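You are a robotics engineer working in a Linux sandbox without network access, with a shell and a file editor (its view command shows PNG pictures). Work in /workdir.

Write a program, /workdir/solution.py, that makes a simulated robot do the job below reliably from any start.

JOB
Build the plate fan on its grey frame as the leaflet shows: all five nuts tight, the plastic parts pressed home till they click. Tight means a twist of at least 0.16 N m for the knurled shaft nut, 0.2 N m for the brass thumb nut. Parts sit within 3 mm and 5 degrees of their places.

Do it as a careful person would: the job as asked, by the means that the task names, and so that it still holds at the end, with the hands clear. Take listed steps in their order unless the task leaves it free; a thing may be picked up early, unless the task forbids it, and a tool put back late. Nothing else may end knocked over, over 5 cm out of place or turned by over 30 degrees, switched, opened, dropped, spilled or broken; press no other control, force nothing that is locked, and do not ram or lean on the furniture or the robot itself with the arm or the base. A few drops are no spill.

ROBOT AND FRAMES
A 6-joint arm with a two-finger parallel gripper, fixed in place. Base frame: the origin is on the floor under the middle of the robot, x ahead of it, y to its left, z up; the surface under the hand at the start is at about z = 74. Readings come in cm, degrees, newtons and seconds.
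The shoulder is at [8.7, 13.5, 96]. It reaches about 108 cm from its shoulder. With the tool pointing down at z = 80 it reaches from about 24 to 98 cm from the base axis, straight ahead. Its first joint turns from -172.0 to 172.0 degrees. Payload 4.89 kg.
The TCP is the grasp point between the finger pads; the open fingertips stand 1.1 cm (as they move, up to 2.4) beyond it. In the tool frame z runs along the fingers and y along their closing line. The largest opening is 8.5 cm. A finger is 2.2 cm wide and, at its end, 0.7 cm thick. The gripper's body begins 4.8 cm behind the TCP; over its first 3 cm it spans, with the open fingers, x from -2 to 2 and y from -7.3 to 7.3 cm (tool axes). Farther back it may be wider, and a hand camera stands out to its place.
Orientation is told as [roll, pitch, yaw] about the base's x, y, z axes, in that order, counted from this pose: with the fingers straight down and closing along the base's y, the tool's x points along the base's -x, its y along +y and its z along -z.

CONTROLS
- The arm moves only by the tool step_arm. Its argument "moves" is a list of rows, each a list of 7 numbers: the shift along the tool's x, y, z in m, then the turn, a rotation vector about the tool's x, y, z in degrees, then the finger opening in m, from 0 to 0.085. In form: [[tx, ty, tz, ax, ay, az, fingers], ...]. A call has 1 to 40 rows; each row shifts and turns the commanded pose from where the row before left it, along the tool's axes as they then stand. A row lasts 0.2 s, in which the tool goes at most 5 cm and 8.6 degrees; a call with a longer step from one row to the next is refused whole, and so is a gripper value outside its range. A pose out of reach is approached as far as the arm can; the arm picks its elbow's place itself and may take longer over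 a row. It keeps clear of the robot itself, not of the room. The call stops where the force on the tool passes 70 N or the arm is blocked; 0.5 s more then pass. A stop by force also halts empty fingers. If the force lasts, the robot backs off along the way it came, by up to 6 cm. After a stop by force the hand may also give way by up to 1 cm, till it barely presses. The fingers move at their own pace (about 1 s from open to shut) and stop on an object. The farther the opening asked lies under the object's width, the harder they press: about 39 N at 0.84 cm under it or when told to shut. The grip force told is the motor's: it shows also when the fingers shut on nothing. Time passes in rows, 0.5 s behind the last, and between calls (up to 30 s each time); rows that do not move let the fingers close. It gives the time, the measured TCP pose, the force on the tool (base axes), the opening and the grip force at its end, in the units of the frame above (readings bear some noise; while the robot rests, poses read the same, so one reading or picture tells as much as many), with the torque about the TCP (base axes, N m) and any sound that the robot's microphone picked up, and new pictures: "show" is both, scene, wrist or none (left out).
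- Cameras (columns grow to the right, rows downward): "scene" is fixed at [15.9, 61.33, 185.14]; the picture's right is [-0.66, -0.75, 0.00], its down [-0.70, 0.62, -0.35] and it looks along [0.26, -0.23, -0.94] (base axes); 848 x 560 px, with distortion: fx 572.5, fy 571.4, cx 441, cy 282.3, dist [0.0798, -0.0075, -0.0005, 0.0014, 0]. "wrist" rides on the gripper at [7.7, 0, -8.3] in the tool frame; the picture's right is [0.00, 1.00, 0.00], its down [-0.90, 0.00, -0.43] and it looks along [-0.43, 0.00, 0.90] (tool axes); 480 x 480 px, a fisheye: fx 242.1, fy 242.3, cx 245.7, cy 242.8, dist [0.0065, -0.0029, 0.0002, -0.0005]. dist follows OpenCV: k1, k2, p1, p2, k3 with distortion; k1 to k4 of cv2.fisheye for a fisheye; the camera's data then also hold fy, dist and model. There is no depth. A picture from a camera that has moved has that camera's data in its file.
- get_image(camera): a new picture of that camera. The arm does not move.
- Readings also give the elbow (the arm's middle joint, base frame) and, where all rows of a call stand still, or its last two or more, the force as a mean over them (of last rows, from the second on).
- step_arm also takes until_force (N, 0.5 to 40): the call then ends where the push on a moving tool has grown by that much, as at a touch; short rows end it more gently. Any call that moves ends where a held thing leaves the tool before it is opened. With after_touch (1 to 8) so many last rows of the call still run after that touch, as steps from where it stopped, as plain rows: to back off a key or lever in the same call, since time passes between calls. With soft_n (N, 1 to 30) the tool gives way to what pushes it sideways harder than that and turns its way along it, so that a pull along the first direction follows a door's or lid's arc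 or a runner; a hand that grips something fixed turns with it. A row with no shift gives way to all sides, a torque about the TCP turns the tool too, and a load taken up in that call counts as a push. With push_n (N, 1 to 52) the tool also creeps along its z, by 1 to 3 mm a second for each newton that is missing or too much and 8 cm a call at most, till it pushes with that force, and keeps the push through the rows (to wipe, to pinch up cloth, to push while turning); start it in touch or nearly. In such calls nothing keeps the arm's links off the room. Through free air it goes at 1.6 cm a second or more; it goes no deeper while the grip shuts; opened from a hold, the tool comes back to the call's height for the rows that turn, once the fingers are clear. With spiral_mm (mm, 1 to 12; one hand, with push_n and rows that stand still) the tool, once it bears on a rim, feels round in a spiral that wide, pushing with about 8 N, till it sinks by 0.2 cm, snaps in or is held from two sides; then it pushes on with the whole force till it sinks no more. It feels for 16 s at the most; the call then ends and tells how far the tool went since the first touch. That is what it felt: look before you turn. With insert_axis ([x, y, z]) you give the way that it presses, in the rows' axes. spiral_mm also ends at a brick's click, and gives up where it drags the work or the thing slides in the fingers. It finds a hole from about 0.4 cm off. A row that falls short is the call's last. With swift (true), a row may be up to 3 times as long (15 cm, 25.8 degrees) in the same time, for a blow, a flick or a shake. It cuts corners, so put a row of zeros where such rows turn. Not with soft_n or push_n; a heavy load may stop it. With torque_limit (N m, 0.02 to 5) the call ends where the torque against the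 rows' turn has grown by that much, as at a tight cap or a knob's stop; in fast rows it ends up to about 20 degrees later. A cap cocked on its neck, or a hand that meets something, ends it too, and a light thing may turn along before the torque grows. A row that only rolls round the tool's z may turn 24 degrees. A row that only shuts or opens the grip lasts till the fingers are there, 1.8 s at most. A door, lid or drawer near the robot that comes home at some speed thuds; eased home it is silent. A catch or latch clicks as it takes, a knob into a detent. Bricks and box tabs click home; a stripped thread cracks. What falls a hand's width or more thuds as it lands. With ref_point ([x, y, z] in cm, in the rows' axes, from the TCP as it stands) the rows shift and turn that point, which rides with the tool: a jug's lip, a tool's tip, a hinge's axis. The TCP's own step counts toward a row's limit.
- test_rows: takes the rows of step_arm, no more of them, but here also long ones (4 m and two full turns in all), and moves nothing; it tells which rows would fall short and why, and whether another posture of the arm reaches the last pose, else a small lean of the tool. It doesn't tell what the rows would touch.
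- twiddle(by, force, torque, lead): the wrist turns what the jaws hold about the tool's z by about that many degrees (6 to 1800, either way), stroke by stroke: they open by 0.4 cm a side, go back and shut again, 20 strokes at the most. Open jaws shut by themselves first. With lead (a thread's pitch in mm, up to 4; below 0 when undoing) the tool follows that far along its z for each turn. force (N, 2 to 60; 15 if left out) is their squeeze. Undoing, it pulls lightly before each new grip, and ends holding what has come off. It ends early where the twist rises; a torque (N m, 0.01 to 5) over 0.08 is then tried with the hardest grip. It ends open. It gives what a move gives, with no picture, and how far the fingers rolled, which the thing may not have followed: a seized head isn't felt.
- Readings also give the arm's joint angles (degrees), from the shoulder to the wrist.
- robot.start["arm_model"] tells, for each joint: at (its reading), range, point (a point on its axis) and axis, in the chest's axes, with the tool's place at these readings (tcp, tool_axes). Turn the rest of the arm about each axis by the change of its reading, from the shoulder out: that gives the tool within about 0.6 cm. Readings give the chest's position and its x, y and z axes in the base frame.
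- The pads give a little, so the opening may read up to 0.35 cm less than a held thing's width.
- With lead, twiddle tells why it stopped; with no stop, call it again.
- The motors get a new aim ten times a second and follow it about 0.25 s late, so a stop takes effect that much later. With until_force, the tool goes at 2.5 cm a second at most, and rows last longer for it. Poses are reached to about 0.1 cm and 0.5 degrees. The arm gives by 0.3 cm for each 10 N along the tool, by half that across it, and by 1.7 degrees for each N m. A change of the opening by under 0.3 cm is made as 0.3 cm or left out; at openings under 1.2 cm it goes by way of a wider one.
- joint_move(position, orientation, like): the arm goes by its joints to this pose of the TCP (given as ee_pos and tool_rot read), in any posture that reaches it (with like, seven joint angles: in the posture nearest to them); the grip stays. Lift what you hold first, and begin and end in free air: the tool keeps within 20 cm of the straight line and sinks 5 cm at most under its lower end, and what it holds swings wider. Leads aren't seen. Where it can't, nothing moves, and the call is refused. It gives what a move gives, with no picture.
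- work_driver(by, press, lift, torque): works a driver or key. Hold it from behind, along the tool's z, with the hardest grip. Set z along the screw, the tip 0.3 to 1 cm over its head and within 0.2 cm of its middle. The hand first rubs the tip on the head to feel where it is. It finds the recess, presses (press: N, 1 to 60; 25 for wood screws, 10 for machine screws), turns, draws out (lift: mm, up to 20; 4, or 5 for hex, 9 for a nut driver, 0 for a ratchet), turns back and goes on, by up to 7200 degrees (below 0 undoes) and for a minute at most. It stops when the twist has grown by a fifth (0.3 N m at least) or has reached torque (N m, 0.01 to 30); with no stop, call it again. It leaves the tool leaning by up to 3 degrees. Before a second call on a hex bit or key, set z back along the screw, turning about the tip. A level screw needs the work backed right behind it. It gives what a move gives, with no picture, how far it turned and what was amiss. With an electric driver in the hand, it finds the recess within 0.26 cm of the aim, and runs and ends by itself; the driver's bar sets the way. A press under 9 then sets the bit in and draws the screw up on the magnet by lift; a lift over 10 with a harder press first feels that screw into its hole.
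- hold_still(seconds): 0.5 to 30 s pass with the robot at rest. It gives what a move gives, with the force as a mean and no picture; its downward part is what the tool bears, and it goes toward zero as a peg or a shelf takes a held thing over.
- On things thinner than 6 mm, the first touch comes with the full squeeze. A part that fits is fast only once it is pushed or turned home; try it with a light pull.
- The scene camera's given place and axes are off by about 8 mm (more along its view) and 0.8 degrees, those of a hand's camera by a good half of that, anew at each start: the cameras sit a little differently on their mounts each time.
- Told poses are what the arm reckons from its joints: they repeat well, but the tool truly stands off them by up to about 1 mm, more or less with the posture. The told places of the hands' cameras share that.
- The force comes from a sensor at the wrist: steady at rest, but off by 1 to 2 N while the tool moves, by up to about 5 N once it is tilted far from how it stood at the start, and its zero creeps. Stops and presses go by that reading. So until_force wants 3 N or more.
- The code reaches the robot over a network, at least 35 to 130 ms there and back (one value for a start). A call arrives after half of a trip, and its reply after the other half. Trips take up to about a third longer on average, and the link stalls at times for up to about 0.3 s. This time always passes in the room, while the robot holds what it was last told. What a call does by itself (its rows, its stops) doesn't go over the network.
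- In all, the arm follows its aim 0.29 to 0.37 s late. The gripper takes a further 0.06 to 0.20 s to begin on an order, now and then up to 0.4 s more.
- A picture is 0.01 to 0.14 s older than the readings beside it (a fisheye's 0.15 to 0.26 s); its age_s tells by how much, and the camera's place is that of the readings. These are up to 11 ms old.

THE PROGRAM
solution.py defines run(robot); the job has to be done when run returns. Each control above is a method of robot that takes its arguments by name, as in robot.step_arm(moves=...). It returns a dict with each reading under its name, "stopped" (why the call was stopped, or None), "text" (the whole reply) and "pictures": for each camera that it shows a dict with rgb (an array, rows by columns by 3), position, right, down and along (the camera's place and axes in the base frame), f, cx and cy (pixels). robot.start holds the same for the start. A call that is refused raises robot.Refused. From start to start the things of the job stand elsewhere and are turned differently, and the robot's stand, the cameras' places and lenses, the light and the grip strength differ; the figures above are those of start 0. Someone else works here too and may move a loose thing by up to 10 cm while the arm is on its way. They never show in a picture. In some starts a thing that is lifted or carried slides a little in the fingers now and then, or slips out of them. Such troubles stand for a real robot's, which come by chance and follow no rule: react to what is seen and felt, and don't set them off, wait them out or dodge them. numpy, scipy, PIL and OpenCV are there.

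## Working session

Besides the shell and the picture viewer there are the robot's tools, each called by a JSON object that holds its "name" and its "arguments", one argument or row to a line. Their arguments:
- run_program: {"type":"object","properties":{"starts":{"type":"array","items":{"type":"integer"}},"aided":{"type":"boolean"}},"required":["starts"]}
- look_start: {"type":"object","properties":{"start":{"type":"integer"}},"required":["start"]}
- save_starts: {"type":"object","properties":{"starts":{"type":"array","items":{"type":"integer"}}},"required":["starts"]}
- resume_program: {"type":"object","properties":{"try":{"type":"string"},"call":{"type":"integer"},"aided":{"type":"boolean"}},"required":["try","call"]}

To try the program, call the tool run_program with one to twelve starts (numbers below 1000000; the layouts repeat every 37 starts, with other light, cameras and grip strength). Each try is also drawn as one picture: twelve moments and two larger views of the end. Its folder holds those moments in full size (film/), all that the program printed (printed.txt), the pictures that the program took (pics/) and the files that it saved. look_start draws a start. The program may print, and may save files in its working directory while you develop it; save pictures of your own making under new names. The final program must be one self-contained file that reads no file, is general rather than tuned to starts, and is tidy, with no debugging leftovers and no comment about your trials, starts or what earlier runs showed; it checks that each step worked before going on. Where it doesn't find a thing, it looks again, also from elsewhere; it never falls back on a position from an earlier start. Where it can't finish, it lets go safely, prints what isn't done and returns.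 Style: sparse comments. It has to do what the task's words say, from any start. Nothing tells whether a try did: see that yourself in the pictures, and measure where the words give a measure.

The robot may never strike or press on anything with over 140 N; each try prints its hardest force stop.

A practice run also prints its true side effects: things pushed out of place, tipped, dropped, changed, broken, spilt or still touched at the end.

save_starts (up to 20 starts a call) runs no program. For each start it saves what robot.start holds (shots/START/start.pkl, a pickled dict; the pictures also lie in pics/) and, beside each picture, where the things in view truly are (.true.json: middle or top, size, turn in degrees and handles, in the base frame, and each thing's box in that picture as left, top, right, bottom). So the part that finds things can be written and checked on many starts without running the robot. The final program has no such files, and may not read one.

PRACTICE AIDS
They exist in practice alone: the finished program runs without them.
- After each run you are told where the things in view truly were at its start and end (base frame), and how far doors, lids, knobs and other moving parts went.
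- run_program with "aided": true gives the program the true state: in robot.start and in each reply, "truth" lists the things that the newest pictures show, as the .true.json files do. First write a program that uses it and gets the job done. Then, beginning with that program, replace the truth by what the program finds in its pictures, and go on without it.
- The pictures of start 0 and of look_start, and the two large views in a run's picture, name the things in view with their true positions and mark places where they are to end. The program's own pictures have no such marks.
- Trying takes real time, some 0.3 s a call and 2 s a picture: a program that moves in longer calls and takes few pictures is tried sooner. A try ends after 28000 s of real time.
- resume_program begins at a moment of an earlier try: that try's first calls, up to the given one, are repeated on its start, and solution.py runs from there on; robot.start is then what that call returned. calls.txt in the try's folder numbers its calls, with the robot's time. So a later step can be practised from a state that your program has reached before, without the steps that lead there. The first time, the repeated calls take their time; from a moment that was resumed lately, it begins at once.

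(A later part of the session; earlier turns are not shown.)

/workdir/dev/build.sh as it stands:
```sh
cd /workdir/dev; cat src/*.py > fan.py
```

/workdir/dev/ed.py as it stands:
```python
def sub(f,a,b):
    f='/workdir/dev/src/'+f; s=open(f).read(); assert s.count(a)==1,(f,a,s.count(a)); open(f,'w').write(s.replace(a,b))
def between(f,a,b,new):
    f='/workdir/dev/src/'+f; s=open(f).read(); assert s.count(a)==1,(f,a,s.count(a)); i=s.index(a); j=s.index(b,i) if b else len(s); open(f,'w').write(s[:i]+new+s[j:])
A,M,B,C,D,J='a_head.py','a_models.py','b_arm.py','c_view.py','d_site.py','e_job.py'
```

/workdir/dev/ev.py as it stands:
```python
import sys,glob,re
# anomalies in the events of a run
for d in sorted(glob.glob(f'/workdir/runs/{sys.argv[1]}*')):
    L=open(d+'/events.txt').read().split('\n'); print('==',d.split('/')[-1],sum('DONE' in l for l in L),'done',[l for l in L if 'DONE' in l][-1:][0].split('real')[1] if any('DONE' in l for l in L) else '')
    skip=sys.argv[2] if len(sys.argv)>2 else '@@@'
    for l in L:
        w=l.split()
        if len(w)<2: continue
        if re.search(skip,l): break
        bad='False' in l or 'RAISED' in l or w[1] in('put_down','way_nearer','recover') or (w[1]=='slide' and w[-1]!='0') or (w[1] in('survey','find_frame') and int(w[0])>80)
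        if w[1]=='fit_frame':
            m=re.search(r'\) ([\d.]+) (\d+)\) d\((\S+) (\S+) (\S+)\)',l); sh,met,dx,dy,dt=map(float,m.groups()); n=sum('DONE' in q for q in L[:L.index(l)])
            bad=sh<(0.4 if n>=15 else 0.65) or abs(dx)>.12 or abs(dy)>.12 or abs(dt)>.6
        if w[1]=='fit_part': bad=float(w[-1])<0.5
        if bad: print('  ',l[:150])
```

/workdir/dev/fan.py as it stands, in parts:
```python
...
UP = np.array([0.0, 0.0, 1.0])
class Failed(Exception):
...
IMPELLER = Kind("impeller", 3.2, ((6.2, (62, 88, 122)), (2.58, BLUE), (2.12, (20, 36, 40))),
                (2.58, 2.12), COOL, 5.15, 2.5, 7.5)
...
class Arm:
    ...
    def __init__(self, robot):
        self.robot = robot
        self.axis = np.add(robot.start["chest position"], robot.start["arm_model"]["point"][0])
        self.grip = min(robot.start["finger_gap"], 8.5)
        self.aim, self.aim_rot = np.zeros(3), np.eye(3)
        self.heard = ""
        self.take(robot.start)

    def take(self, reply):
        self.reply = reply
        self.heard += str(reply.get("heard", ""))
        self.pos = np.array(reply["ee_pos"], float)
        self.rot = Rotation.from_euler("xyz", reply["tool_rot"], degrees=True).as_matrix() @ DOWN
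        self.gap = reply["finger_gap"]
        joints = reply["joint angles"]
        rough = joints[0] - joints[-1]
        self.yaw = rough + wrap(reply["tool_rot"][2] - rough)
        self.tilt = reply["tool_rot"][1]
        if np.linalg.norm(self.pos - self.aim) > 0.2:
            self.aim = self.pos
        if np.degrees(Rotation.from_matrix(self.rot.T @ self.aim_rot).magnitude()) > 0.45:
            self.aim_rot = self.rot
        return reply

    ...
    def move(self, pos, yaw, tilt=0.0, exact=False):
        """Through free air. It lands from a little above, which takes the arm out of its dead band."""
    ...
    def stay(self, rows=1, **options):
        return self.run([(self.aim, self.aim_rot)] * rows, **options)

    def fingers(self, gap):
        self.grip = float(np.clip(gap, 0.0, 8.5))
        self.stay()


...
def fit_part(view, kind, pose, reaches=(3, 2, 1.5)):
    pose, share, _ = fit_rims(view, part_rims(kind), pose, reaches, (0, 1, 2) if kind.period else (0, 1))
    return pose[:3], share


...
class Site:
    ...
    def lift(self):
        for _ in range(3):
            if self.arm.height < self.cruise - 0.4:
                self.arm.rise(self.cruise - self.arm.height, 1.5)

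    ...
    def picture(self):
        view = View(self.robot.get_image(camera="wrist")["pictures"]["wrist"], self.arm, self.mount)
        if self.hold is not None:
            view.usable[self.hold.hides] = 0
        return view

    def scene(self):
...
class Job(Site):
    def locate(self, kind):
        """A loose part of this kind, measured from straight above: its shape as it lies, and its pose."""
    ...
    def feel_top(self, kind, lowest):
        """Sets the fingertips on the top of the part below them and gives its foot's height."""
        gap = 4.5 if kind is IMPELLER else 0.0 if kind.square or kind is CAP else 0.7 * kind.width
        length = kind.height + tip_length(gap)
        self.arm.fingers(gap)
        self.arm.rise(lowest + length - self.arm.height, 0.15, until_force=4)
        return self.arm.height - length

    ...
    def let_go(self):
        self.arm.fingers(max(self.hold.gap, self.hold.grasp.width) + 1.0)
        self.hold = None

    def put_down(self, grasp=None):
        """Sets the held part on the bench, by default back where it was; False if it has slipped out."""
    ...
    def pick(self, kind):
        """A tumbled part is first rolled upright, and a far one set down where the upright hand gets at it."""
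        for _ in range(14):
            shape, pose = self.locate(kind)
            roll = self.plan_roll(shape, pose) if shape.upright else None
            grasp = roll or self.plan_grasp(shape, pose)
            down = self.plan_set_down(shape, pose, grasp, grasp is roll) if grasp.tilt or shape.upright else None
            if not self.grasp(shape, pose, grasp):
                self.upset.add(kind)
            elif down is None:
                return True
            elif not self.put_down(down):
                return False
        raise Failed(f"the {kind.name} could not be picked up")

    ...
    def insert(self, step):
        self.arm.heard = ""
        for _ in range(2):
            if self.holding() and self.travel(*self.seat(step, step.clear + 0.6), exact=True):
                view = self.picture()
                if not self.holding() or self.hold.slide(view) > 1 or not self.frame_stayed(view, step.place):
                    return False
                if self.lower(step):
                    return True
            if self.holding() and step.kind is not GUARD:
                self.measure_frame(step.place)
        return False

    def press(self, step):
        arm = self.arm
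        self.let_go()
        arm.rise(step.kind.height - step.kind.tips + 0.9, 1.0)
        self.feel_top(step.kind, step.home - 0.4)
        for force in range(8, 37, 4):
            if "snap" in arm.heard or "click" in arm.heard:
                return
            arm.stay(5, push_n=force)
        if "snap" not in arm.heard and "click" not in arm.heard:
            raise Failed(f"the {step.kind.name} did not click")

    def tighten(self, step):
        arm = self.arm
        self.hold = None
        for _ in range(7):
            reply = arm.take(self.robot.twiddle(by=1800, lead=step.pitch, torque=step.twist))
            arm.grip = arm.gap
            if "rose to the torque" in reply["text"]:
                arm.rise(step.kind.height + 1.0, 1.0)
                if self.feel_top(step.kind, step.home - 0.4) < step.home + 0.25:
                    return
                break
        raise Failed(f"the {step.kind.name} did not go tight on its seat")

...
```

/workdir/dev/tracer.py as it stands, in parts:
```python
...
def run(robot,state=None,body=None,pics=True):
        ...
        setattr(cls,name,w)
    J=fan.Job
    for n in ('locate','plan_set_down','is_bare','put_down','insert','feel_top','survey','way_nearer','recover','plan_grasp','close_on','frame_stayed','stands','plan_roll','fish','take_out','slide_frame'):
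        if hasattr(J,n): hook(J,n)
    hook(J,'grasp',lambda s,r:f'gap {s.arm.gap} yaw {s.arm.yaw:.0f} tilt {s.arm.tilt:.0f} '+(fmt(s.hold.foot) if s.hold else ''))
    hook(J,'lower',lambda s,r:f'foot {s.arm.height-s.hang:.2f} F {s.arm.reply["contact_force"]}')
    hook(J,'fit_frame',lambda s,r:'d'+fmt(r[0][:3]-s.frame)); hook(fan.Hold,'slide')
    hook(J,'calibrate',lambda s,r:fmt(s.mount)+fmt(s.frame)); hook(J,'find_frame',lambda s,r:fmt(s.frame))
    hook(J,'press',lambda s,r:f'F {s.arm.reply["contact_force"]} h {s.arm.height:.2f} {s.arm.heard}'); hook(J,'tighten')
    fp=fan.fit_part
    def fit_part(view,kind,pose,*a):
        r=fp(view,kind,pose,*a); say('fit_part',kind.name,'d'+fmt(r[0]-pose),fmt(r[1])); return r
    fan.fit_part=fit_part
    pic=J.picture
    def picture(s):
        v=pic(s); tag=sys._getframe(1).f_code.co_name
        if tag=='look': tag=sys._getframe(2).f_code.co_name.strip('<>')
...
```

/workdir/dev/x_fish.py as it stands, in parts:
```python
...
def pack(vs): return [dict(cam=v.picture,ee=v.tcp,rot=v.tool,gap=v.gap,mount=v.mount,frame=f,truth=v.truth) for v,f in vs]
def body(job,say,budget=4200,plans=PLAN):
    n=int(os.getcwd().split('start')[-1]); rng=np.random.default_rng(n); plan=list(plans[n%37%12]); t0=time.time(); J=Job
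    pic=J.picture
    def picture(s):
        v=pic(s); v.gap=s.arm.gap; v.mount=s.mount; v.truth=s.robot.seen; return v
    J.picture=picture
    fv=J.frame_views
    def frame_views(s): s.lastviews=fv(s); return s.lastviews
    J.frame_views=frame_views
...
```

```bash
cd /workdir; grep -n -B9 -A3 "DONE impeller" runs/028_start57/events.txt | cut -c1-150; n=$(grep "DONE impeller" runs/028_start57/events.txt | cut -d' ' -f1); grep -v "^#" runs/028_start57/log.txt | awk -v n=$n '$1>n-12 && $1<=n+1' | cut -c1-250
```

```text
145-386 close_on impeller G((65.00 14.93 4.55) 0.00 0 5.15) -> True 
146-388 grasp impeller (65.00 14.93 0.00) G((65.00 14.93 4.55) 0.00 0 5.15) -> True gap 5.18 yaw 0 tilt 0 (-0.02 -0.00 4.49)
147-396 slide view -> 0 
148-396 fit_frame view (3 2 1.50) -> ((55.96 43.44 263.82) 0.88 128) d(0.03 0.01 0.06)
149-396 frame_stayed view (0.00 0.00) -> True 
150-400 lower impeller@(0.0, 0.0) -> True foot 3.67 F [-0.9, -0.5, 6.6]
151-400 insert impeller@(0.0, 0.0) -> True 
152-404 feel_top impeller 3.05 -> 3.67 
153-410 press impeller@(0.0, 0.0) -> None F [-2.8, -2.0, 21.2] h 7.68 snap
154:412 DONE impeller@(0.0, 0.0) real 1234s cpu 123s
155-415 fit_frame view -> ((55.64 43.24 265.12) 0.06 30) d(-0.30 -0.18 1.36)
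156-442 find_frame RAISED Failed('the frame was not found')
401 step 1  p[55.93, 43.43, 8.17] r[-0.1, 0.1, -6.1] F[-0.2, 0.5, -1.4] M[-0.09, -0.03, 0.02] g6.16/0.1 | joints allow a turn about the tool's z of: [140.0, -210.0]
402 step 2  p[55.86, 43.46, 9.34] r[-0.1, 0.1, -6.1] F[-0.3, 0.4, -1.4] M[-0.04, -0.05, -0.02] g6.16/0.1 | joints allow a turn about the tool's z of: [140.0, -210.0]
403 step 1  p[55.86, 43.46, 9.34] r[-0.1, 0.1, -6.1] F[-0.4, 0.5, -1.2] M[-0.04, -0.1, -0.02] g4.57/0.0 | joints allow a turn about the tool's z of: [140.0, -210.0]
404 step 7 {'until_force': 4} p[55.85, 43.47, 9.03] r[-0.1, 0.1, -6.1] F[-0.7, 0.4, -0.2] M[-0.04, -0.11, 0.01] g4.57/0.1 | joints allow a turn about the tool's z of: [140.0, -210.0] | stopped in row 5: the force on the tool changed by as much as was
405 step 5 {'push_n': 8} p[55.91, 43.4, 8.58] r[-0.2, -0.1, -6.1] F[-1.6, 0.6, 5.6] M[-0.09, -0.11, 0.02] g5.18/15.7 | joints allow a turn about the tool's z of: [140.0, -210.0]
406 step 5 {'push_n': 12} p[55.91, 43.44, 8.57] r[-0.2, -0.3, -6.1] F[-2.0, -0.7, 11.1] M[-0.16, -0.06, 0.0] g5.18/33.0 | joints allow a turn about the tool's z of: [140.0, -210.0]
407 step 5 {'push_n': 16} p[55.95, 43.47, 8.59] r[-0.2, -0.4, -6.1] F[-1.9, -1.3, 15.1] M[-0.19, -0.04, 0.01] g5.18/32.5 | joints allow a turn about the tool's z of: [140.0, -210.0]
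408 step 5 {'push_n': 20} p[55.96, 43.46, 8.58] r[0.0, -0.5, -6.1] F[-2.3, -0.2, 19.1] M[-0.17, -0.04, 0.02] g5.18/32.7 | joints allow a turn about the tool's z of: [140.0, -210.0]
409 step 5 {'push_n': 24} p[55.94, 43.46, 8.31] r[0.0, -0.5, -5.9] F[-2.7, -0.4, 21.2] M[-0.1, -0.1, 0.08] g5.18/32.8 | joints allow a turn about the tool's z of: [140.0, -210.0]
410 step 5 {'push_n': 28} p[56.0, 43.44, 7.68] r[-0.2, -0.4, -6.0] F[-3.1, -2.0, 21.5] M[-0.28, -0.06, 0.06] g5.18/32.6 | joints allow a turn about the tool's z of: [140.0, -210.0] | heard: snap
411 step 6  p[55.91, 43.42, 14.91] r[0.0, 0.0, -6.1] F[-0.3, 0.4, -17.9] M[0.09, -0.04, -0.01] g5.18/31.7 | joints allow a turn about the tool's z of: [140.0, -210.0]
412 step 1  p[55.95, 43.48, 15.94] r[0.0, 0.0, -6.1] F[-1.5, 0.7, -17.4] M[0.06, -0.22, -0.02] g5.18/32.5 | joints allow a turn about the tool's z of: [140.0, -210.0]
413 step 6  p[63.73, 42.63, 15.97] r[0.3, 0.5, -6.0] F[-0.8, 0.4, -17.1] M[0.1, -0.12, 0.0] g5.18/31.8 | joints allow a turn about the tool's z of: [140.0, -200.0]
```

View /workdir/runs/028_start57/film.png

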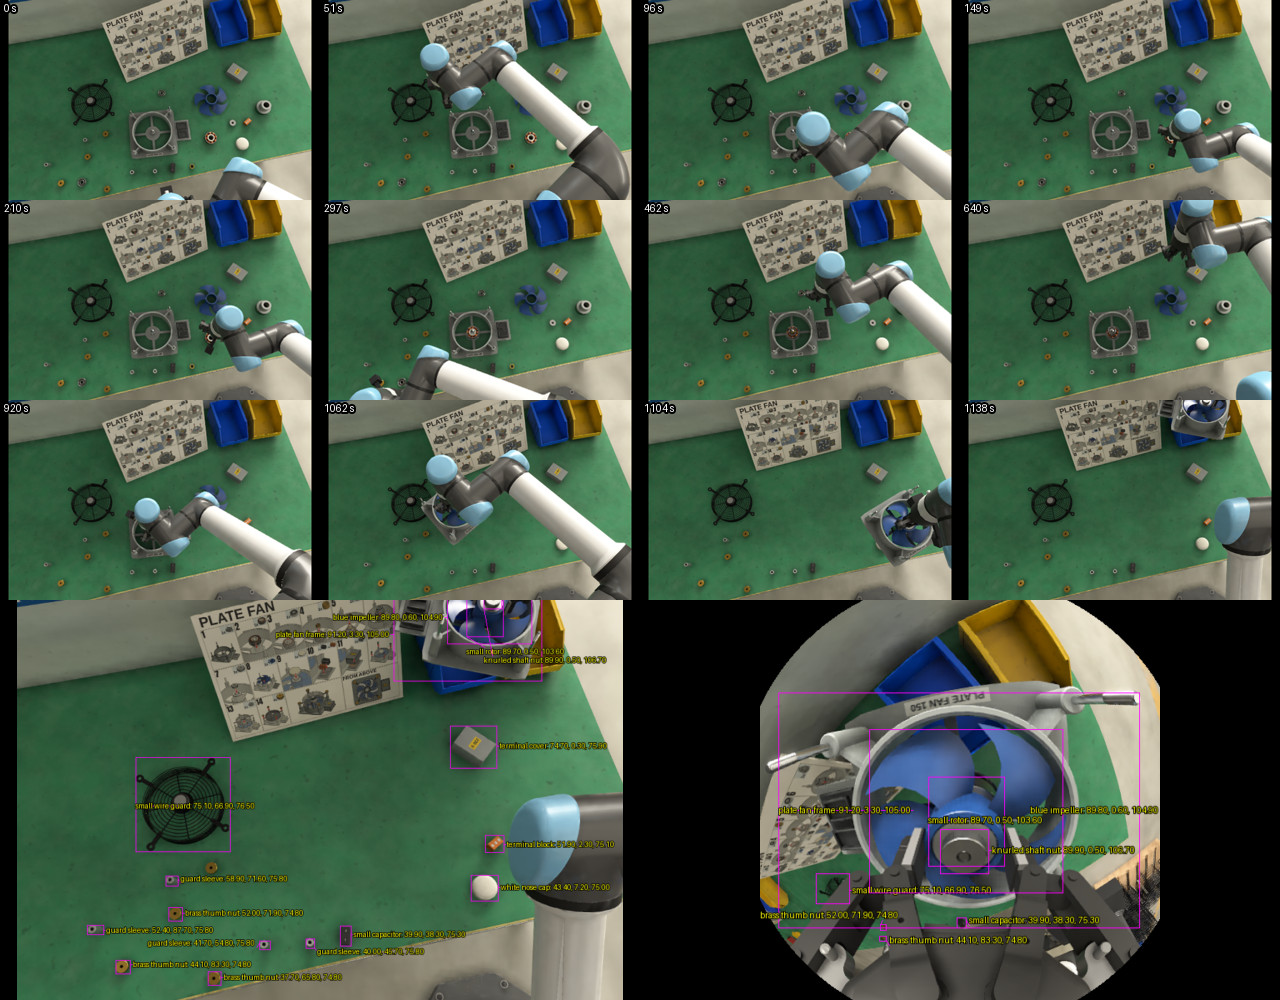

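```bash
cd /workdir; python3 - <<'X'
import glob,re
for d in sorted(glob.glob('runs/022*')+glob.glob('runs/028*')):
    L=open(d+'/log.txt').read().split('\n')
    i=[k for k,l in enumerate(L) if 'feel_top impeller 3.05' in l]
    if not i: continue
    i=i[0]; out=[]
    for l in L[i-1:i+14]:
        if 'DONE' in l: break
        m=re.search(r'p\[\S+ \S+ (\S+)\].*F\[(\S+), (\S+), (\S+)\].* g(\S+)/(\S+)',l)
        if m: out.append(f'{m[1]}|{float(m[4]):.0f}|{m[5]}/{float(m[6]):.0f}')
    print(d[5:],' '.join(out[:-1]))
X
```

```text
022_start111 9.07|1|4.51/0 9.05|7|4.56/0 9.04|11|4.56/2 9.02|15|4.6/2 8.97|19|4.64/5 8.87|22|4.68/6 11.82|-0|4.51/0
022_start112 9.02|1|4.49/0 9.0|7|4.49/0 8.99|11|4.51/2 8.97|15|4.56/3 8.94|19|4.61/4 8.84|23|4.63/6 12.07|-1|4.49/0
022_start113 9.08|1|4.48/0 9.05|6|4.52/1 9.03|11|4.56/2 9.0|15|4.6/3 8.99|19|4.64/4 8.89|22|4.68/5 11.55|1|4.48/0
022_start114 9.06|1|4.56/0 9.04|7|4.56/0 9.02|11|4.61/2 9.01|15|4.64/3 8.99|20|4.67/5 8.9|23|4.72/6 11.02|0|4.51/0
022_start116 9.04|2|4.55/0 9.02|6|4.55/0 8.99|11|4.61/1 8.94|15|4.68/2 8.94|19|4.61/4 8.85|23|4.64/6 11.12|1|4.39/0
022_start118 9.01|1|4.49/0 8.98|7|4.49/1 8.96|11|4.56/2 8.91|15|4.6/3 8.89|19|4.63/5 8.79|22|4.68/5 11.63|-0|4.49/0
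022_start121 9.12|-0|4.49/0 9.09|8|4.51/1 9.05|11|4.56/2 9.03|15|4.6/3 9.01|20|4.68/6 8.91|22|4.72/6 11.08|-1|4.49/0
022_start122 9.01|1|4.56/0 8.99|6|4.56/1 8.99|11|4.56/1 8.97|15|4.6/3 8.96|19|4.64/4 8.87|22|4.67/5 11.38|1|4.48/0
022_start41 9.05|0|4.48/0 9.03|7|4.51/2 9.02|11|4.51/2 9.0|15|4.55/3 8.98|19|4.59/4 8.87|22|4.59/5 12.05|0|4.48/0
022_start45 9.12|2|4.56/0 9.09|7|4.6/2 9.08|11|4.6/2 9.04|14|4.72/3 9.04|19|4.68/5 8.92|23|4.72/6 11.37|1|4.44/0
022_start6 9.0|0|4.48/0 8.97|7|4.51/0 8.95|11|4.55/3 8.94|15|4.59/3 8.92|19|4.62/4 8.81|23|4.66/6 11.72|-0|4.48/0
028_start49 9.02|1|4.56/0 8.99|7|4.56/1 8.97|12|4.59/3 8.97|15|4.59/2 8.96|19|4.65/4 8.85|22|4.68/5 11.28|0|4.53/0
028_start50 9.01|2|4.49/0 9.0|6|4.49/0 8.98|12|4.52/2 8.97|15|4.55/3 8.96|19|4.55/3 8.87|22|4.59/5 11.81|1|4.49/0
028_start51 9.01|2|4.55/1 8.99|7|4.55/0 8.98|11|4.6/2 8.93|15|4.6/3 8.92|19|4.64/4 8.89|23|4.69/6 8.81|27|4.73/7 11.08|1|4.51/0
028_start52 9.04|1|4.55/0 9.01|8|4.61/1 9.02|12|4.44/2 8.99|16|4.52/3 8.98|19|4.52/4 8.89|23|4.55/5 11.08|1|4.41/0
028_start53 9.03|1|4.48/0 9.0|7|4.52/2 8.99|12|4.52/2 8.98|15|4.56/3 8.95|19|4.61/5 8.88|22|4.61/4 11.47|0|4.48/0
028_start54 9.01|2|4.57/0 8.99|7|4.57/1 8.97|11|4.61/2 8.96|15|4.64/3 8.95|19|4.64/4 8.84|22|4.72/5 11.42|1|4.57/0
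028_start55 9.07|1|4.52/0 9.05|8|4.56/1 9.02|11|4.59/2 9.0|15|4.59/3 8.99|19|4.62/4 8.86|23|4.69/7 11.4|-0|4.52/0
028_start56 9.03|1|4.48/0 9.0|6|4.51/1 8.98|11|4.56/2 8.98|15|4.61/4 8.96|19|4.64/4 8.87|22|4.67/5 11.99|0|4.48/0
028_start57 9.03|-0|4.57/0 8.58|6|5.18/16 8.57|11|5.18/33 8.59|15|5.18/32 8.58|19|5.18/33 8.31|21|5.18/33 7.68|22|5.18/33 14.91|-18|5.18/32
028_start58 9.01|0|4.46/0 8.99|7|4.54/0 8.98|11|4.57/2 8.95|15|4.61/3 8.93|19|4.68/5 8.87|23|4.61/6 11.62|-1|4.39/0
028_start59 9.04|1|4.56/0 9.01|7|4.56/0 9.01|11|4.56/2 8.98|15|4.6/3 8.96|19|4.63/4 8.84|22|4.68/5 11.49|-0|4.51/0
028_start60 8.98|1|4.55/0 8.96|7|4.6/1 8.94|11|4.6/2 8.93|15|4.67/3 8.9|19|4.72/4 8.8|23|4.75/5 11.05|0|4.53/0
```

```bash
cd /workdir/dev; python3 - <<'X'
from ed import *
between(J,"    def press(self, step):","    def tighten(self, step):",'''    def press(self, step):
        """With the fingertips on its top, ever harder till it clicks; they may slide off round a hub."""
        arm = self.arm
        above, yaw = arm.pos + (step.kind.height - step.kind.tips + 0.9) * UP, arm.yaw
        self.let_go()
        for _ in range(3):
            arm.move(above, yaw, exact=True)
            self.feel_top(step.kind, step.home - 0.4)
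            for force in range(8, 37, 4):
                if arm.clicked or arm.gap > arm.grip + 0.65:
                    break
                arm.stay(5, push_n=force)
            if arm.gap > arm.grip + 0.65:
                arm.fingers(step.kind.width + 1.0)
            if arm.clicked:
                return
        raise Failed(f"the {step.kind.name} did not click")

''')
sub(J,"gap = 4.5 if kind is IMPELLER","gap = 4.15 if kind is IMPELLER")
sub(J,'self.arm.heard = ""','self.arm.clicked = False')
sub(B,'        self.heard = ""\n','        self.clicked = False\n')
sub(B,'''self.heard += str(reply.get("heard", ""))''','''self.clicked |= any(sound in str(reply.get("heard")) for sound in ("snap", "click"))''')
X
sed -i 's/{s.arm.heard}/{s.arm.clicked} gap {s.arm.gap}/' tracer.py; sh build.sh; python3 ev.py 028 | grep -v "fit_frame\|survey" | cut -c1-125 | awk 'length>0' | head -90
```

```text
== 028_start49 20 done  3691s cpu 145s
   54 SLIP False stator tcp (49.49 11.75 16.01) src (49.48 11.75 0.00) [([49.8, 11.8, 75.2], 0)]
   54 insert stator@(0.0, 0.0) -> False 
   55 put_down -> False 
   179 slide view -> 1 
   487 slide view -> 5 
   487 insert capacitor@(13.0, 1.8) -> False 
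   494 put_down -> True 
   570 slide view -> 10 
   570 insert cover@(13.0, 0.0) -> False 
   577 put_down -> True 
   633 way_nearer ((8.00 8.00 0.00) (-8.00 -8.00 0.00) (8.00 -8.00 0.00) (-8.00 8.00 0.00)) -> (-1.17 -3.83 0.00) 
   665 plan_set_down sleeve (51.23 90.46 0.00) G((51.09 89.66 4.11) 260.00 35 1.60) False -> G((54.71 31.64 4.11) -9.81 35 1.
   683 put_down G((54.71 31.64 4.11) -9.81 35 1.60) -> True 
   713 slide view -> 1 
   737 plan_set_down sleeve (54.39 84.56 0.00) G((53.94 84.18 4.15) 220.00 25 1.60) False -> G((54.50 31.66 4.15) -9.83 25 1.
   755 put_down G((54.50 31.66 4.15) -9.83 25 1.60) -> True 
   786 slide view -> 1 
   836 slide view -> 1 
   882 plan_set_down sleeve (50.04 85.67 0.00) G((50.24 85.11 4.15) 290.00 25 1.60) False -> G((54.50 31.68 4.15) -9.81 25 1.
   901 put_down G((54.50 31.68 4.15) -9.81 25 1.60) -> True 
   952 plan_set_down guard (66.48 74.35 1.78) G((66.49 73.80 6.58) 271.78 25 3.60) False -> G((72.44 14.77 6.58) 1.28 25 3.60
   968 put_down G((72.44 14.77 6.58) 1.28 25 3.60) -> True 
   982 SLIP False guard tcp (72.14 14.70 19.36) src (72.08 14.65 1.19) [([57.2, 40.6, 81.4], 0), ([73.1, 40.9, 81.4], 0), ([7
   982 insert guard@(0.0, 0.0) -> False 
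   983 put_down -> False 
   1169 plan_set_down thumb nut (49.87 80.08 0.00) G((50.10 79.81 2.89) 310.00 15 2.40) False -> G((54.11 66.08 2.89) 44.59 1
   1187 put_down G((54.11 66.08 2.89) 44.59 15 2.40) -> True 
== 028_start50 20 done  3690s cpu 140s
   412 slide view -> 3 
   412 insert terminal block@(13.0, -1.8) -> False 
   419 put_down -> True 
   490 fit_part capacitor d(0.00 0.00 0.00) 0.00
   490 grasp capacitor (43.31 20.39 122.04) G((43.31 20.39 3.40) 302.04 0 2.00) -> False gap 3.6 yaw -58 tilt -0 
   658 slide view -> 3 
   658 insert sleeve@(-8.0, -8.0) -> False 
   665 put_down -> True 
   743 slide view -> 1 
   792 slide view -> 1 
   866 slide view -> 2 
   866 insert thumb nut@(8.0, 8.0) -> False 
   873 put_down -> True 
   950 SLIP False thumb nut tcp (47.03 77.32 15.97) src (47.03 77.34 0.00) []
   950 insert thumb nut@(-8.0, -8.0) -> False 
   951 put_down -> False 
== 028_start51 20 done  3173s cpu 118s
   106 slide view -> 1 
   136 fit_part spacer d(0.00 0.00 0.00) 0.00
   136 grasp spacer (67.62 -10.10 0.00) G((67.62 -10.10 2.66) 90.00 0 1.85) -> False gap 3.41 yaw 90 tilt -0 
   172 slide view -> 1 
== 028_start52 20 done  3449s cpu 140s
   198 fit_part bearing d(0.00 0.00 0.00) 0.00
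   198 grasp bearing (35.16 23.53 0.00) G((35.16 23.53 2.52) 180.00 0 3.20) -> False gap 4.76 yaw 180 tilt -0 
   489 plan_set_down capacitor (46.15 90.37 139.87) G((45.73 90.03 3.53) 219.87 25 3.60) False -> G((44.86 58.78 3.53) 45.65 
   505 put_down G((44.86 58.78 3.53) 45.65 25 3.60) -> True 
   751 slide view -> 1 
== 028_start53 20 done  3480s cpu 127s
   156 slide view -> 1 
   842 plan_set_down thumb nut (44.22 81.16 0.00) G((44.50 80.93 2.89) 320.00 15 2.40) False -> G((44.53 59.15 2.89) 46.06 15
   859 put_down G((44.53 59.15 2.89) 46.06 15 2.40) -> True 
   923 plan_set_down thumb nut (57.32 77.00 0.00) G((57.44 76.66 2.89) 290.00 15 2.40) False -> G((45.50 58.17 2.89) 44.92 15
   942 put_down G((45.50 58.17 2.89) 44.92 15 2.40) -> True 
== 028_start54 20 done  3692s cpu 146s
   71 slide view -> 10 
   71 insert stator@(0.0, 0.0) -> False 
   78 put_down -> True 
   412 slide view -> 1 
   482 plan_set_down capacitor (42.09 90.56 126.59) G((41.65 90.23 3.53) 216.59 25 3.60) False -> G((38.98 49.89 3.53) 28.83 
   501 put_down G((38.98 49.89 3.53) 28.83 25 3.60) -> True 
   629 slide view -> 1 
   694 plan_set_down sleeve (47.29 81.08 0.00) G((47.52 80.80 4.12) 310.00 15 1.60) False -> G((38.76 50.90 4.12) 44.55 15 1.
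   711 put_down G((38.76 50.90 4.12) 44.55 15 1.60) -> True 
   938 plan_set_down thumb nut (54.87 87.98 0.00) G((55.01 87.20 2.88) 280.00 35 2.40) False -> G((42.99 60.22 2.88) 47.60 35
   957 put_down G((42.99 60.22 2.88) 47.60 35 2.40) -> True 
   1042 SLIP False thumb nut tcp (33.90 59.65 16.01) src (33.92 59.65 0.00) []
   1042 insert thumb nut@(-8.0, 8.0) -> False 
   1043 put_down -> False 
   1068 stands thumb nut (31.90 55.34 0.00) view -> False 
   1090 put_down G((40.45 60.83 2.29) 5.70 60 2.50) -> True 
   1092 fit_part thumb nut d(0.10 0.16 0.00) 0.24
   1112 put_down G((38.42 54.34 2.29) 90.93 60 2.36) -> True 
== 028_start55 20 done  3673s cpu 151s
   66 SLIP False stator tcp (46.66 3.72 16.07) src (46.67 3.74 0.00) [([46.6, 3.7, 75.2], 0)]
   66 insert stator@(0.0, 0.0) -> False 
   67 put_down -> False 
   154 fit_part bearing d(0.00 0.00 0.00) 0.00
   154 grasp bearing (37.39 14.60 0.00) G((37.39 14.60 2.52) 60.00 0 3.20) -> False gap 4.79 yaw 60 tilt -0 
   235 slide view -> 1 
   503 slide view -> 4 
   503 insert terminal block@(13.0, -1.8) -> False 
```

```bash
cd /workdir/dev; cat > ev2.sh <<'X'
#!/bin/sh
python3 /workdir/dev/ev.py $1 | grep -v "slide view\|plan_set_down\|put_down.*True\|insert.*False\|put_down -> False\|fit_part.* 0.00$\|fit_frame" | cut -c1-${2:-110}
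X
sh ev2.sh 028 | sed -n '/start55/,$p' | grep -v "grasp.*False gap" | head -50; for d in ../runs/028*; do echo -n "$(grep -c 'lower.*False' $d/events.txt)/$(grep -c spiral $d/log.txt)/$(grep -c SLIP $d/events.txt) "; done
```

```text
== 028_start55 20 done  3673s cpu 151s
   66 SLIP False stator tcp (46.66 3.72 16.07) src (46.67 3.74 0.00) [([46.6, 3.7, 75.2], 0)]
== 028_start56 20 done  3983s cpu 150s
== 028_start57 7 done  1234s cpu 123s
   64 SLIP False stator tcp (48.37 19.65 16.04) src (48.42 19.65 0.00) [([48.4, 19.6, 75.2], 0)]
   289 survey 16 36 -> None 
   442 find_frame RAISED Failed('the frame was not found')
== 028_start58 20 done  3777s cpu 140s
   881 SLIP False thumb nut tcp (39.62 83.41 15.97) src (39.50 83.79 0.00) []
   882 put_down G((44.07 59.55 2.89) 46.56 15 2.40) -> False 
   1073 SLIP False thumb nut tcp (38.77 43.86 15.99) src (38.79 43.90 0.00) []
   1155 stands thumb nut (34.50 40.84 0.00) view -> False 
   1179 fit_part thumb nut d(-0.06 -0.26 0.00) 0.14
   1202 fit_part thumb nut d(0.26 0.23 0.00) 0.26
== 028_start59 20 done  3592s cpu 155s
   532 SLIP False cover tcp (59.90 7.68 17.21) src (66.52 -3.95 108.39) []
   659 SLIP False sleeve tcp (43.36 45.36 16.78) src (31.57 80.62 0.00) [([29.5, 35.1, 75.8], 0), ([58.8, 28.9
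   693 SLIP False sleeve tcp (40.06 59.21 7.58) src (43.79 48.92 166.87) [([29.5, 35.1, 75.8], 0), ([58.8, 28.
   695 put_down G((40.03 59.14 2.46) 3.84 0.00 3.31) -> False 
   714 fit_part sleeve d(0.24 0.07 0.00) 0.20
   714 fit_part sleeve d(0.30 -0.03 0.00) 0.31
   738 fit_part sleeve d(-0.14 0.11 0.00) 0.21
   738 fit_part sleeve d(-0.21 0.23 0.00) 0.29
   752 SLIP False sleeve tcp (34.53 50.59 15.92) src (34.99 51.16 47.49) [([29.5, 35.1, 75.8], 0), ([58.8, 28.
   753 put_down G((36.30 62.01 2.52) 111.38 60 1.54) -> False 
   768 fit_part sleeve d(0.02 -0.03 0.00) 0.22
   866 fit_part sleeve d(-0.02 -0.04 0.00) 0.29
   866 fit_part sleeve d(0.06 -0.02 0.00) 0.28
== 028_start60 20 done  3862s cpu 151s
   1002 SLIP False thumb nut tcp (37.46 43.76 16.01) src (37.43 43.80 0.00) []
   1030 close_on thumb nut~(1.81 2.20)2.17 G((37.22 44.68 2.77) 90.00 -30 2.20) -> False 
   1033 fit_part thumb nut d(0.06 0.08 0.00) 0.24
   1043 close_on thumb nut~(1.65 2.36)2.22 G((37.25 44.58 2.77) 90.00 -30 2.36) -> False 
   1046 fit_part thumb nut d(-0.09 0.12 0.00) 0.22
   1081 stands thumb nut (39.48 57.38 0.00) view -> False 
   1103 fit_part thumb nut d(0.18 0.19 0.00) 0.39
   1120 fit_part thumb nut d(-0.19 0.10 0.00) 0.30
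   1123 close_on thumb nut G((39.36 66.27 2.68) 50.00 0 2.40) -> False 
   1126 fit_part thumb nut d(-0.31 0.15 0.00) 0.31
   1161 stands thumb nut (42.39 58.41 0.00) view -> False 
   1194 stands thumb nut (39.36 66.24 0.00) view -> False 
   1216 fit_part thumb nut d(0.12 -0.28 0.00) 0.23
   1241 fit_part thumb nut d(-0.04 0.34 0.00) 0.23
   1258 SLIP False thumb nut tcp (38.52 63.01 15.98) src (39.42 64.17 53.13) []
   1259 put_down G((44.91 59.97 2.29) 105.12 60 2.28) -> False 
   1289 stands thumb nut (40.22 65.70 0.00) view -> False 
   1313 fit_part thumb nut d(0.01 -0.25 0.00) 0.23
   1338 fit_part thumb nut d(-0.26 0.16 0.00) 0.21
   1357 SLIP False thumb nut tcp (43.73 59.95 12.97) src (39.25 64.70 0.00) []
   1359 put_down G((43.85 60.01 2.30) 105.72 60 2.20) -> False 
0/0/2 0/0/1 0/1/0 0/1/0 0/0/0 0/0/1 0/0/1 0/0/0 0/0/1 0/0/2 0/0/4 0/0/3 
```

```bash
cd /workdir; awk '$1>=1002 && $1<=1380' runs/028_start60/events.txt | grep -v "fit_frame\|is_bare\|plan_grasp\|plan_set_down\| fish\|plan_roll\|close_on.*True\|fit_part" | sed 's/thumb nut/TN/g; s/ yaw.*//; s/G(([^)]*)/G(/' | cut -c1-110
```

```text
1002 SLIP False TN tcp (37.46 43.76 16.01) src (37.43 43.80 0.00) []
1002 insert TN@(-8.0, 8.0) -> False 
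1003 put_down -> False 
1019 locate TN -> (TN~(1.81 2.20)2.17 (37.22 46.07 90.00)) 
1030 close_on TN~(1.81 2.20)2.17 G( 90.00 -30 2.20) -> False 
1030 grasp TN~(1.81 2.20)2.17 (37.22 46.07 90.00) G( 90.00 -30 2.20) -> False gap 3.85
1033 locate TN -> (TN~(1.65 2.36)2.22 (37.25 46.05 90.00)) 
1043 close_on TN~(1.65 2.36)2.22 G( 90.00 -30 2.36) -> False 
1043 grasp TN~(1.65 2.36)2.22 (37.25 46.05 90.00) G( 90.00 -30 2.36) -> False gap 3.85
1046 locate TN -> (TN~(1.73 2.36)2.12 (37.21 46.05 90.00)) 
1062 grasp TN~(1.73 2.36)2.12 (37.21 46.05 90.00) G( 90.00 -30 2.36) -> True gap 2.45
1068 put_down G( 18.26 60 2.36) -> True 
1081 feel_top TN -0.50 -> -0.53 
1081 stands TN (39.48 57.38 0.00) view -> False 
1081 locate TN -> (TN~(2.50 2.58)1.50 (39.42 57.36 180.00)) 
1094 grasp TN~(2.50 2.58)1.50 (39.42 57.36 180.00) G( 360.00 -30 2.58) -> True gap 2.45
1101 put_down G( -7.00 60 2.58) -> True 
1113 feel_top TN -0.50 -> 0.34 
1113 stands TN (39.36 66.27 0.00) view -> True 
1113 locate TN -> (TN (39.36 66.27 0.00)) 
1123 close_on TN G( 50.00 0 2.40) -> False 
1123 grasp TN (39.36 66.27 0.00) G( 50.00 0 2.40) -> False gap 3.95
1126 locate TN -> (TN~(1.67 2.39)2.17 (38.71 65.45 135.00)) 
1142 grasp TN~(1.67 2.39)2.17 (38.71 65.45 135.00) G( 135.00 -30 2.39) -> True gap 2.4
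1148 put_down G( 106.93 60 2.39) -> True 
1161 feel_top TN -0.50 -> -0.47 
1161 stands TN (42.39 58.41 0.00) view -> False 
1161 locate TN -> (TN~(2.50 2.58)1.50 (42.40 58.39 90.00)) 
1178 grasp TN~(2.50 2.58)1.50 (42.40 58.39 90.00) G( 360.00 0 2.50) -> True gap 2.4
1184 put_down G( 113.00 0 2.50) -> True 
1194 feel_top TN -0.50 -> -0.48 
1194 stands TN (39.36 66.24 0.00) view -> False 
1194 locate TN -> (TN~(2.50 2.58)1.50 (39.34 66.26 90.00)) 
1208 grasp TN~(2.50 2.58)1.50 (39.34 66.26 90.00) G( 90.00 -30 2.58) -> True gap 2.4
1214 put_down G( 106.32 60 2.58) -> True 
1216 locate TN -> (TN~(1.74 2.54)1.96 (43.34 58.28 108.43)) 
1233 grasp TN~(1.74 2.54)1.96 (43.34 58.28 108.43) G( 288.43 0 2.54) -> True gap 2.4
1239 put_down G( 52.04 0 2.54) -> True 
1241 locate TN -> (TN~(1.73 2.28)2.19 (39.42 64.17 53.13)) 
1257 grasp TN~(1.73 2.28)2.19 (39.42 64.17 53.13) G( 53.13 -30 2.28) -> True gap 0.0
1258 SLIP False TN tcp (38.52 63.01 15.98) src (39.42 64.17 53.13) []
1259 put_down G( 105.12 60 2.28) -> False 
1289 feel_top TN -0.50 -> -0.46 
1289 stands TN (40.22 65.70 0.00) view -> False 
1289 locate TN -> (TN~(2.52 2.59)1.50 (40.24 65.74 116.57)) 
1305 grasp TN~(2.52 2.59)1.50 (40.24 65.74 116.57) G( 116.57 -30 2.59) -> True gap 2.4
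1311 put_down G( 105.13 60 2.59) -> True 
1313 locate TN -> (TN~(1.81 2.44)1.96 (45.44 58.39 90.00)) 
1330 grasp TN~(1.81 2.44)1.96 (45.44 58.39 90.00) G( 360.00 0 1.81) -> True gap 1.52
1336 put_down G( 112.05 0 1.81) -> True 
1338 locate TN -> (TN~(1.89 2.20)2.08 (39.25 64.70 0.00)) 
1354 grasp TN~(1.89 2.20)2.08 (39.25 64.70 0.00) G( 0.00 -30 2.20) -> True gap 2.65
1357 SLIP False TN tcp (43.73 59.95 12.97) src (39.25 64.70 0.00) []
1359 put_down G( 105.72 60 2.20) -> False 
```

```bash
cd /workdir/dev; python3 - <<'X'
from ed import *
sub(J,'''        for _ in range(14):
            shape, pose = self.locate(kind)''','''        for _ in range(24):
            shape, pose = self.locate(kind)''')
sub(J,'''            if self.hold is not None:
                self.put_down()
            self.lift()''','''            if self.hold is not None:
                self.put_down()
            self.arm.fingers(self.arm.gap + 1.0)
            self.lift()''')
s=open('x_fish.py').read()
a=s.index('PLAN='); b=s.index('\n',a)
s=s[:a]+'PLAN=[[1,1,1,2,2,3,3,3],[1,2,2,2,3,3,5],[1,1,2,3,3,5,5,5],[0,2,3,4,4,5,5,5],[3,4,4,4,5,5,5],[1,3,5,5,5,5,6],[2,5,5,7,7,8,10,10],[5,8,9,10,10,10],[5,10,10,11,12,13],[4,11,12,13,14,15],[7,14,15,15,16],[3,15,16,17,18,19]]'+s[b:]
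s=s.replace('budget=4200','budget=4000')
open('x_fish.py','w').write(s)
X
sh build.sh; python3 -c "import x_fish"; cp -r src src_v5; cat > ../solution.py <<'X'
import sys
sys.path.insert(0,'/workdir/dev')
def run(robot):
    import tracer,x_fish
    tracer.run(robot,body=x_fish.body,pics=False)
X
```

```text
(no output)
```

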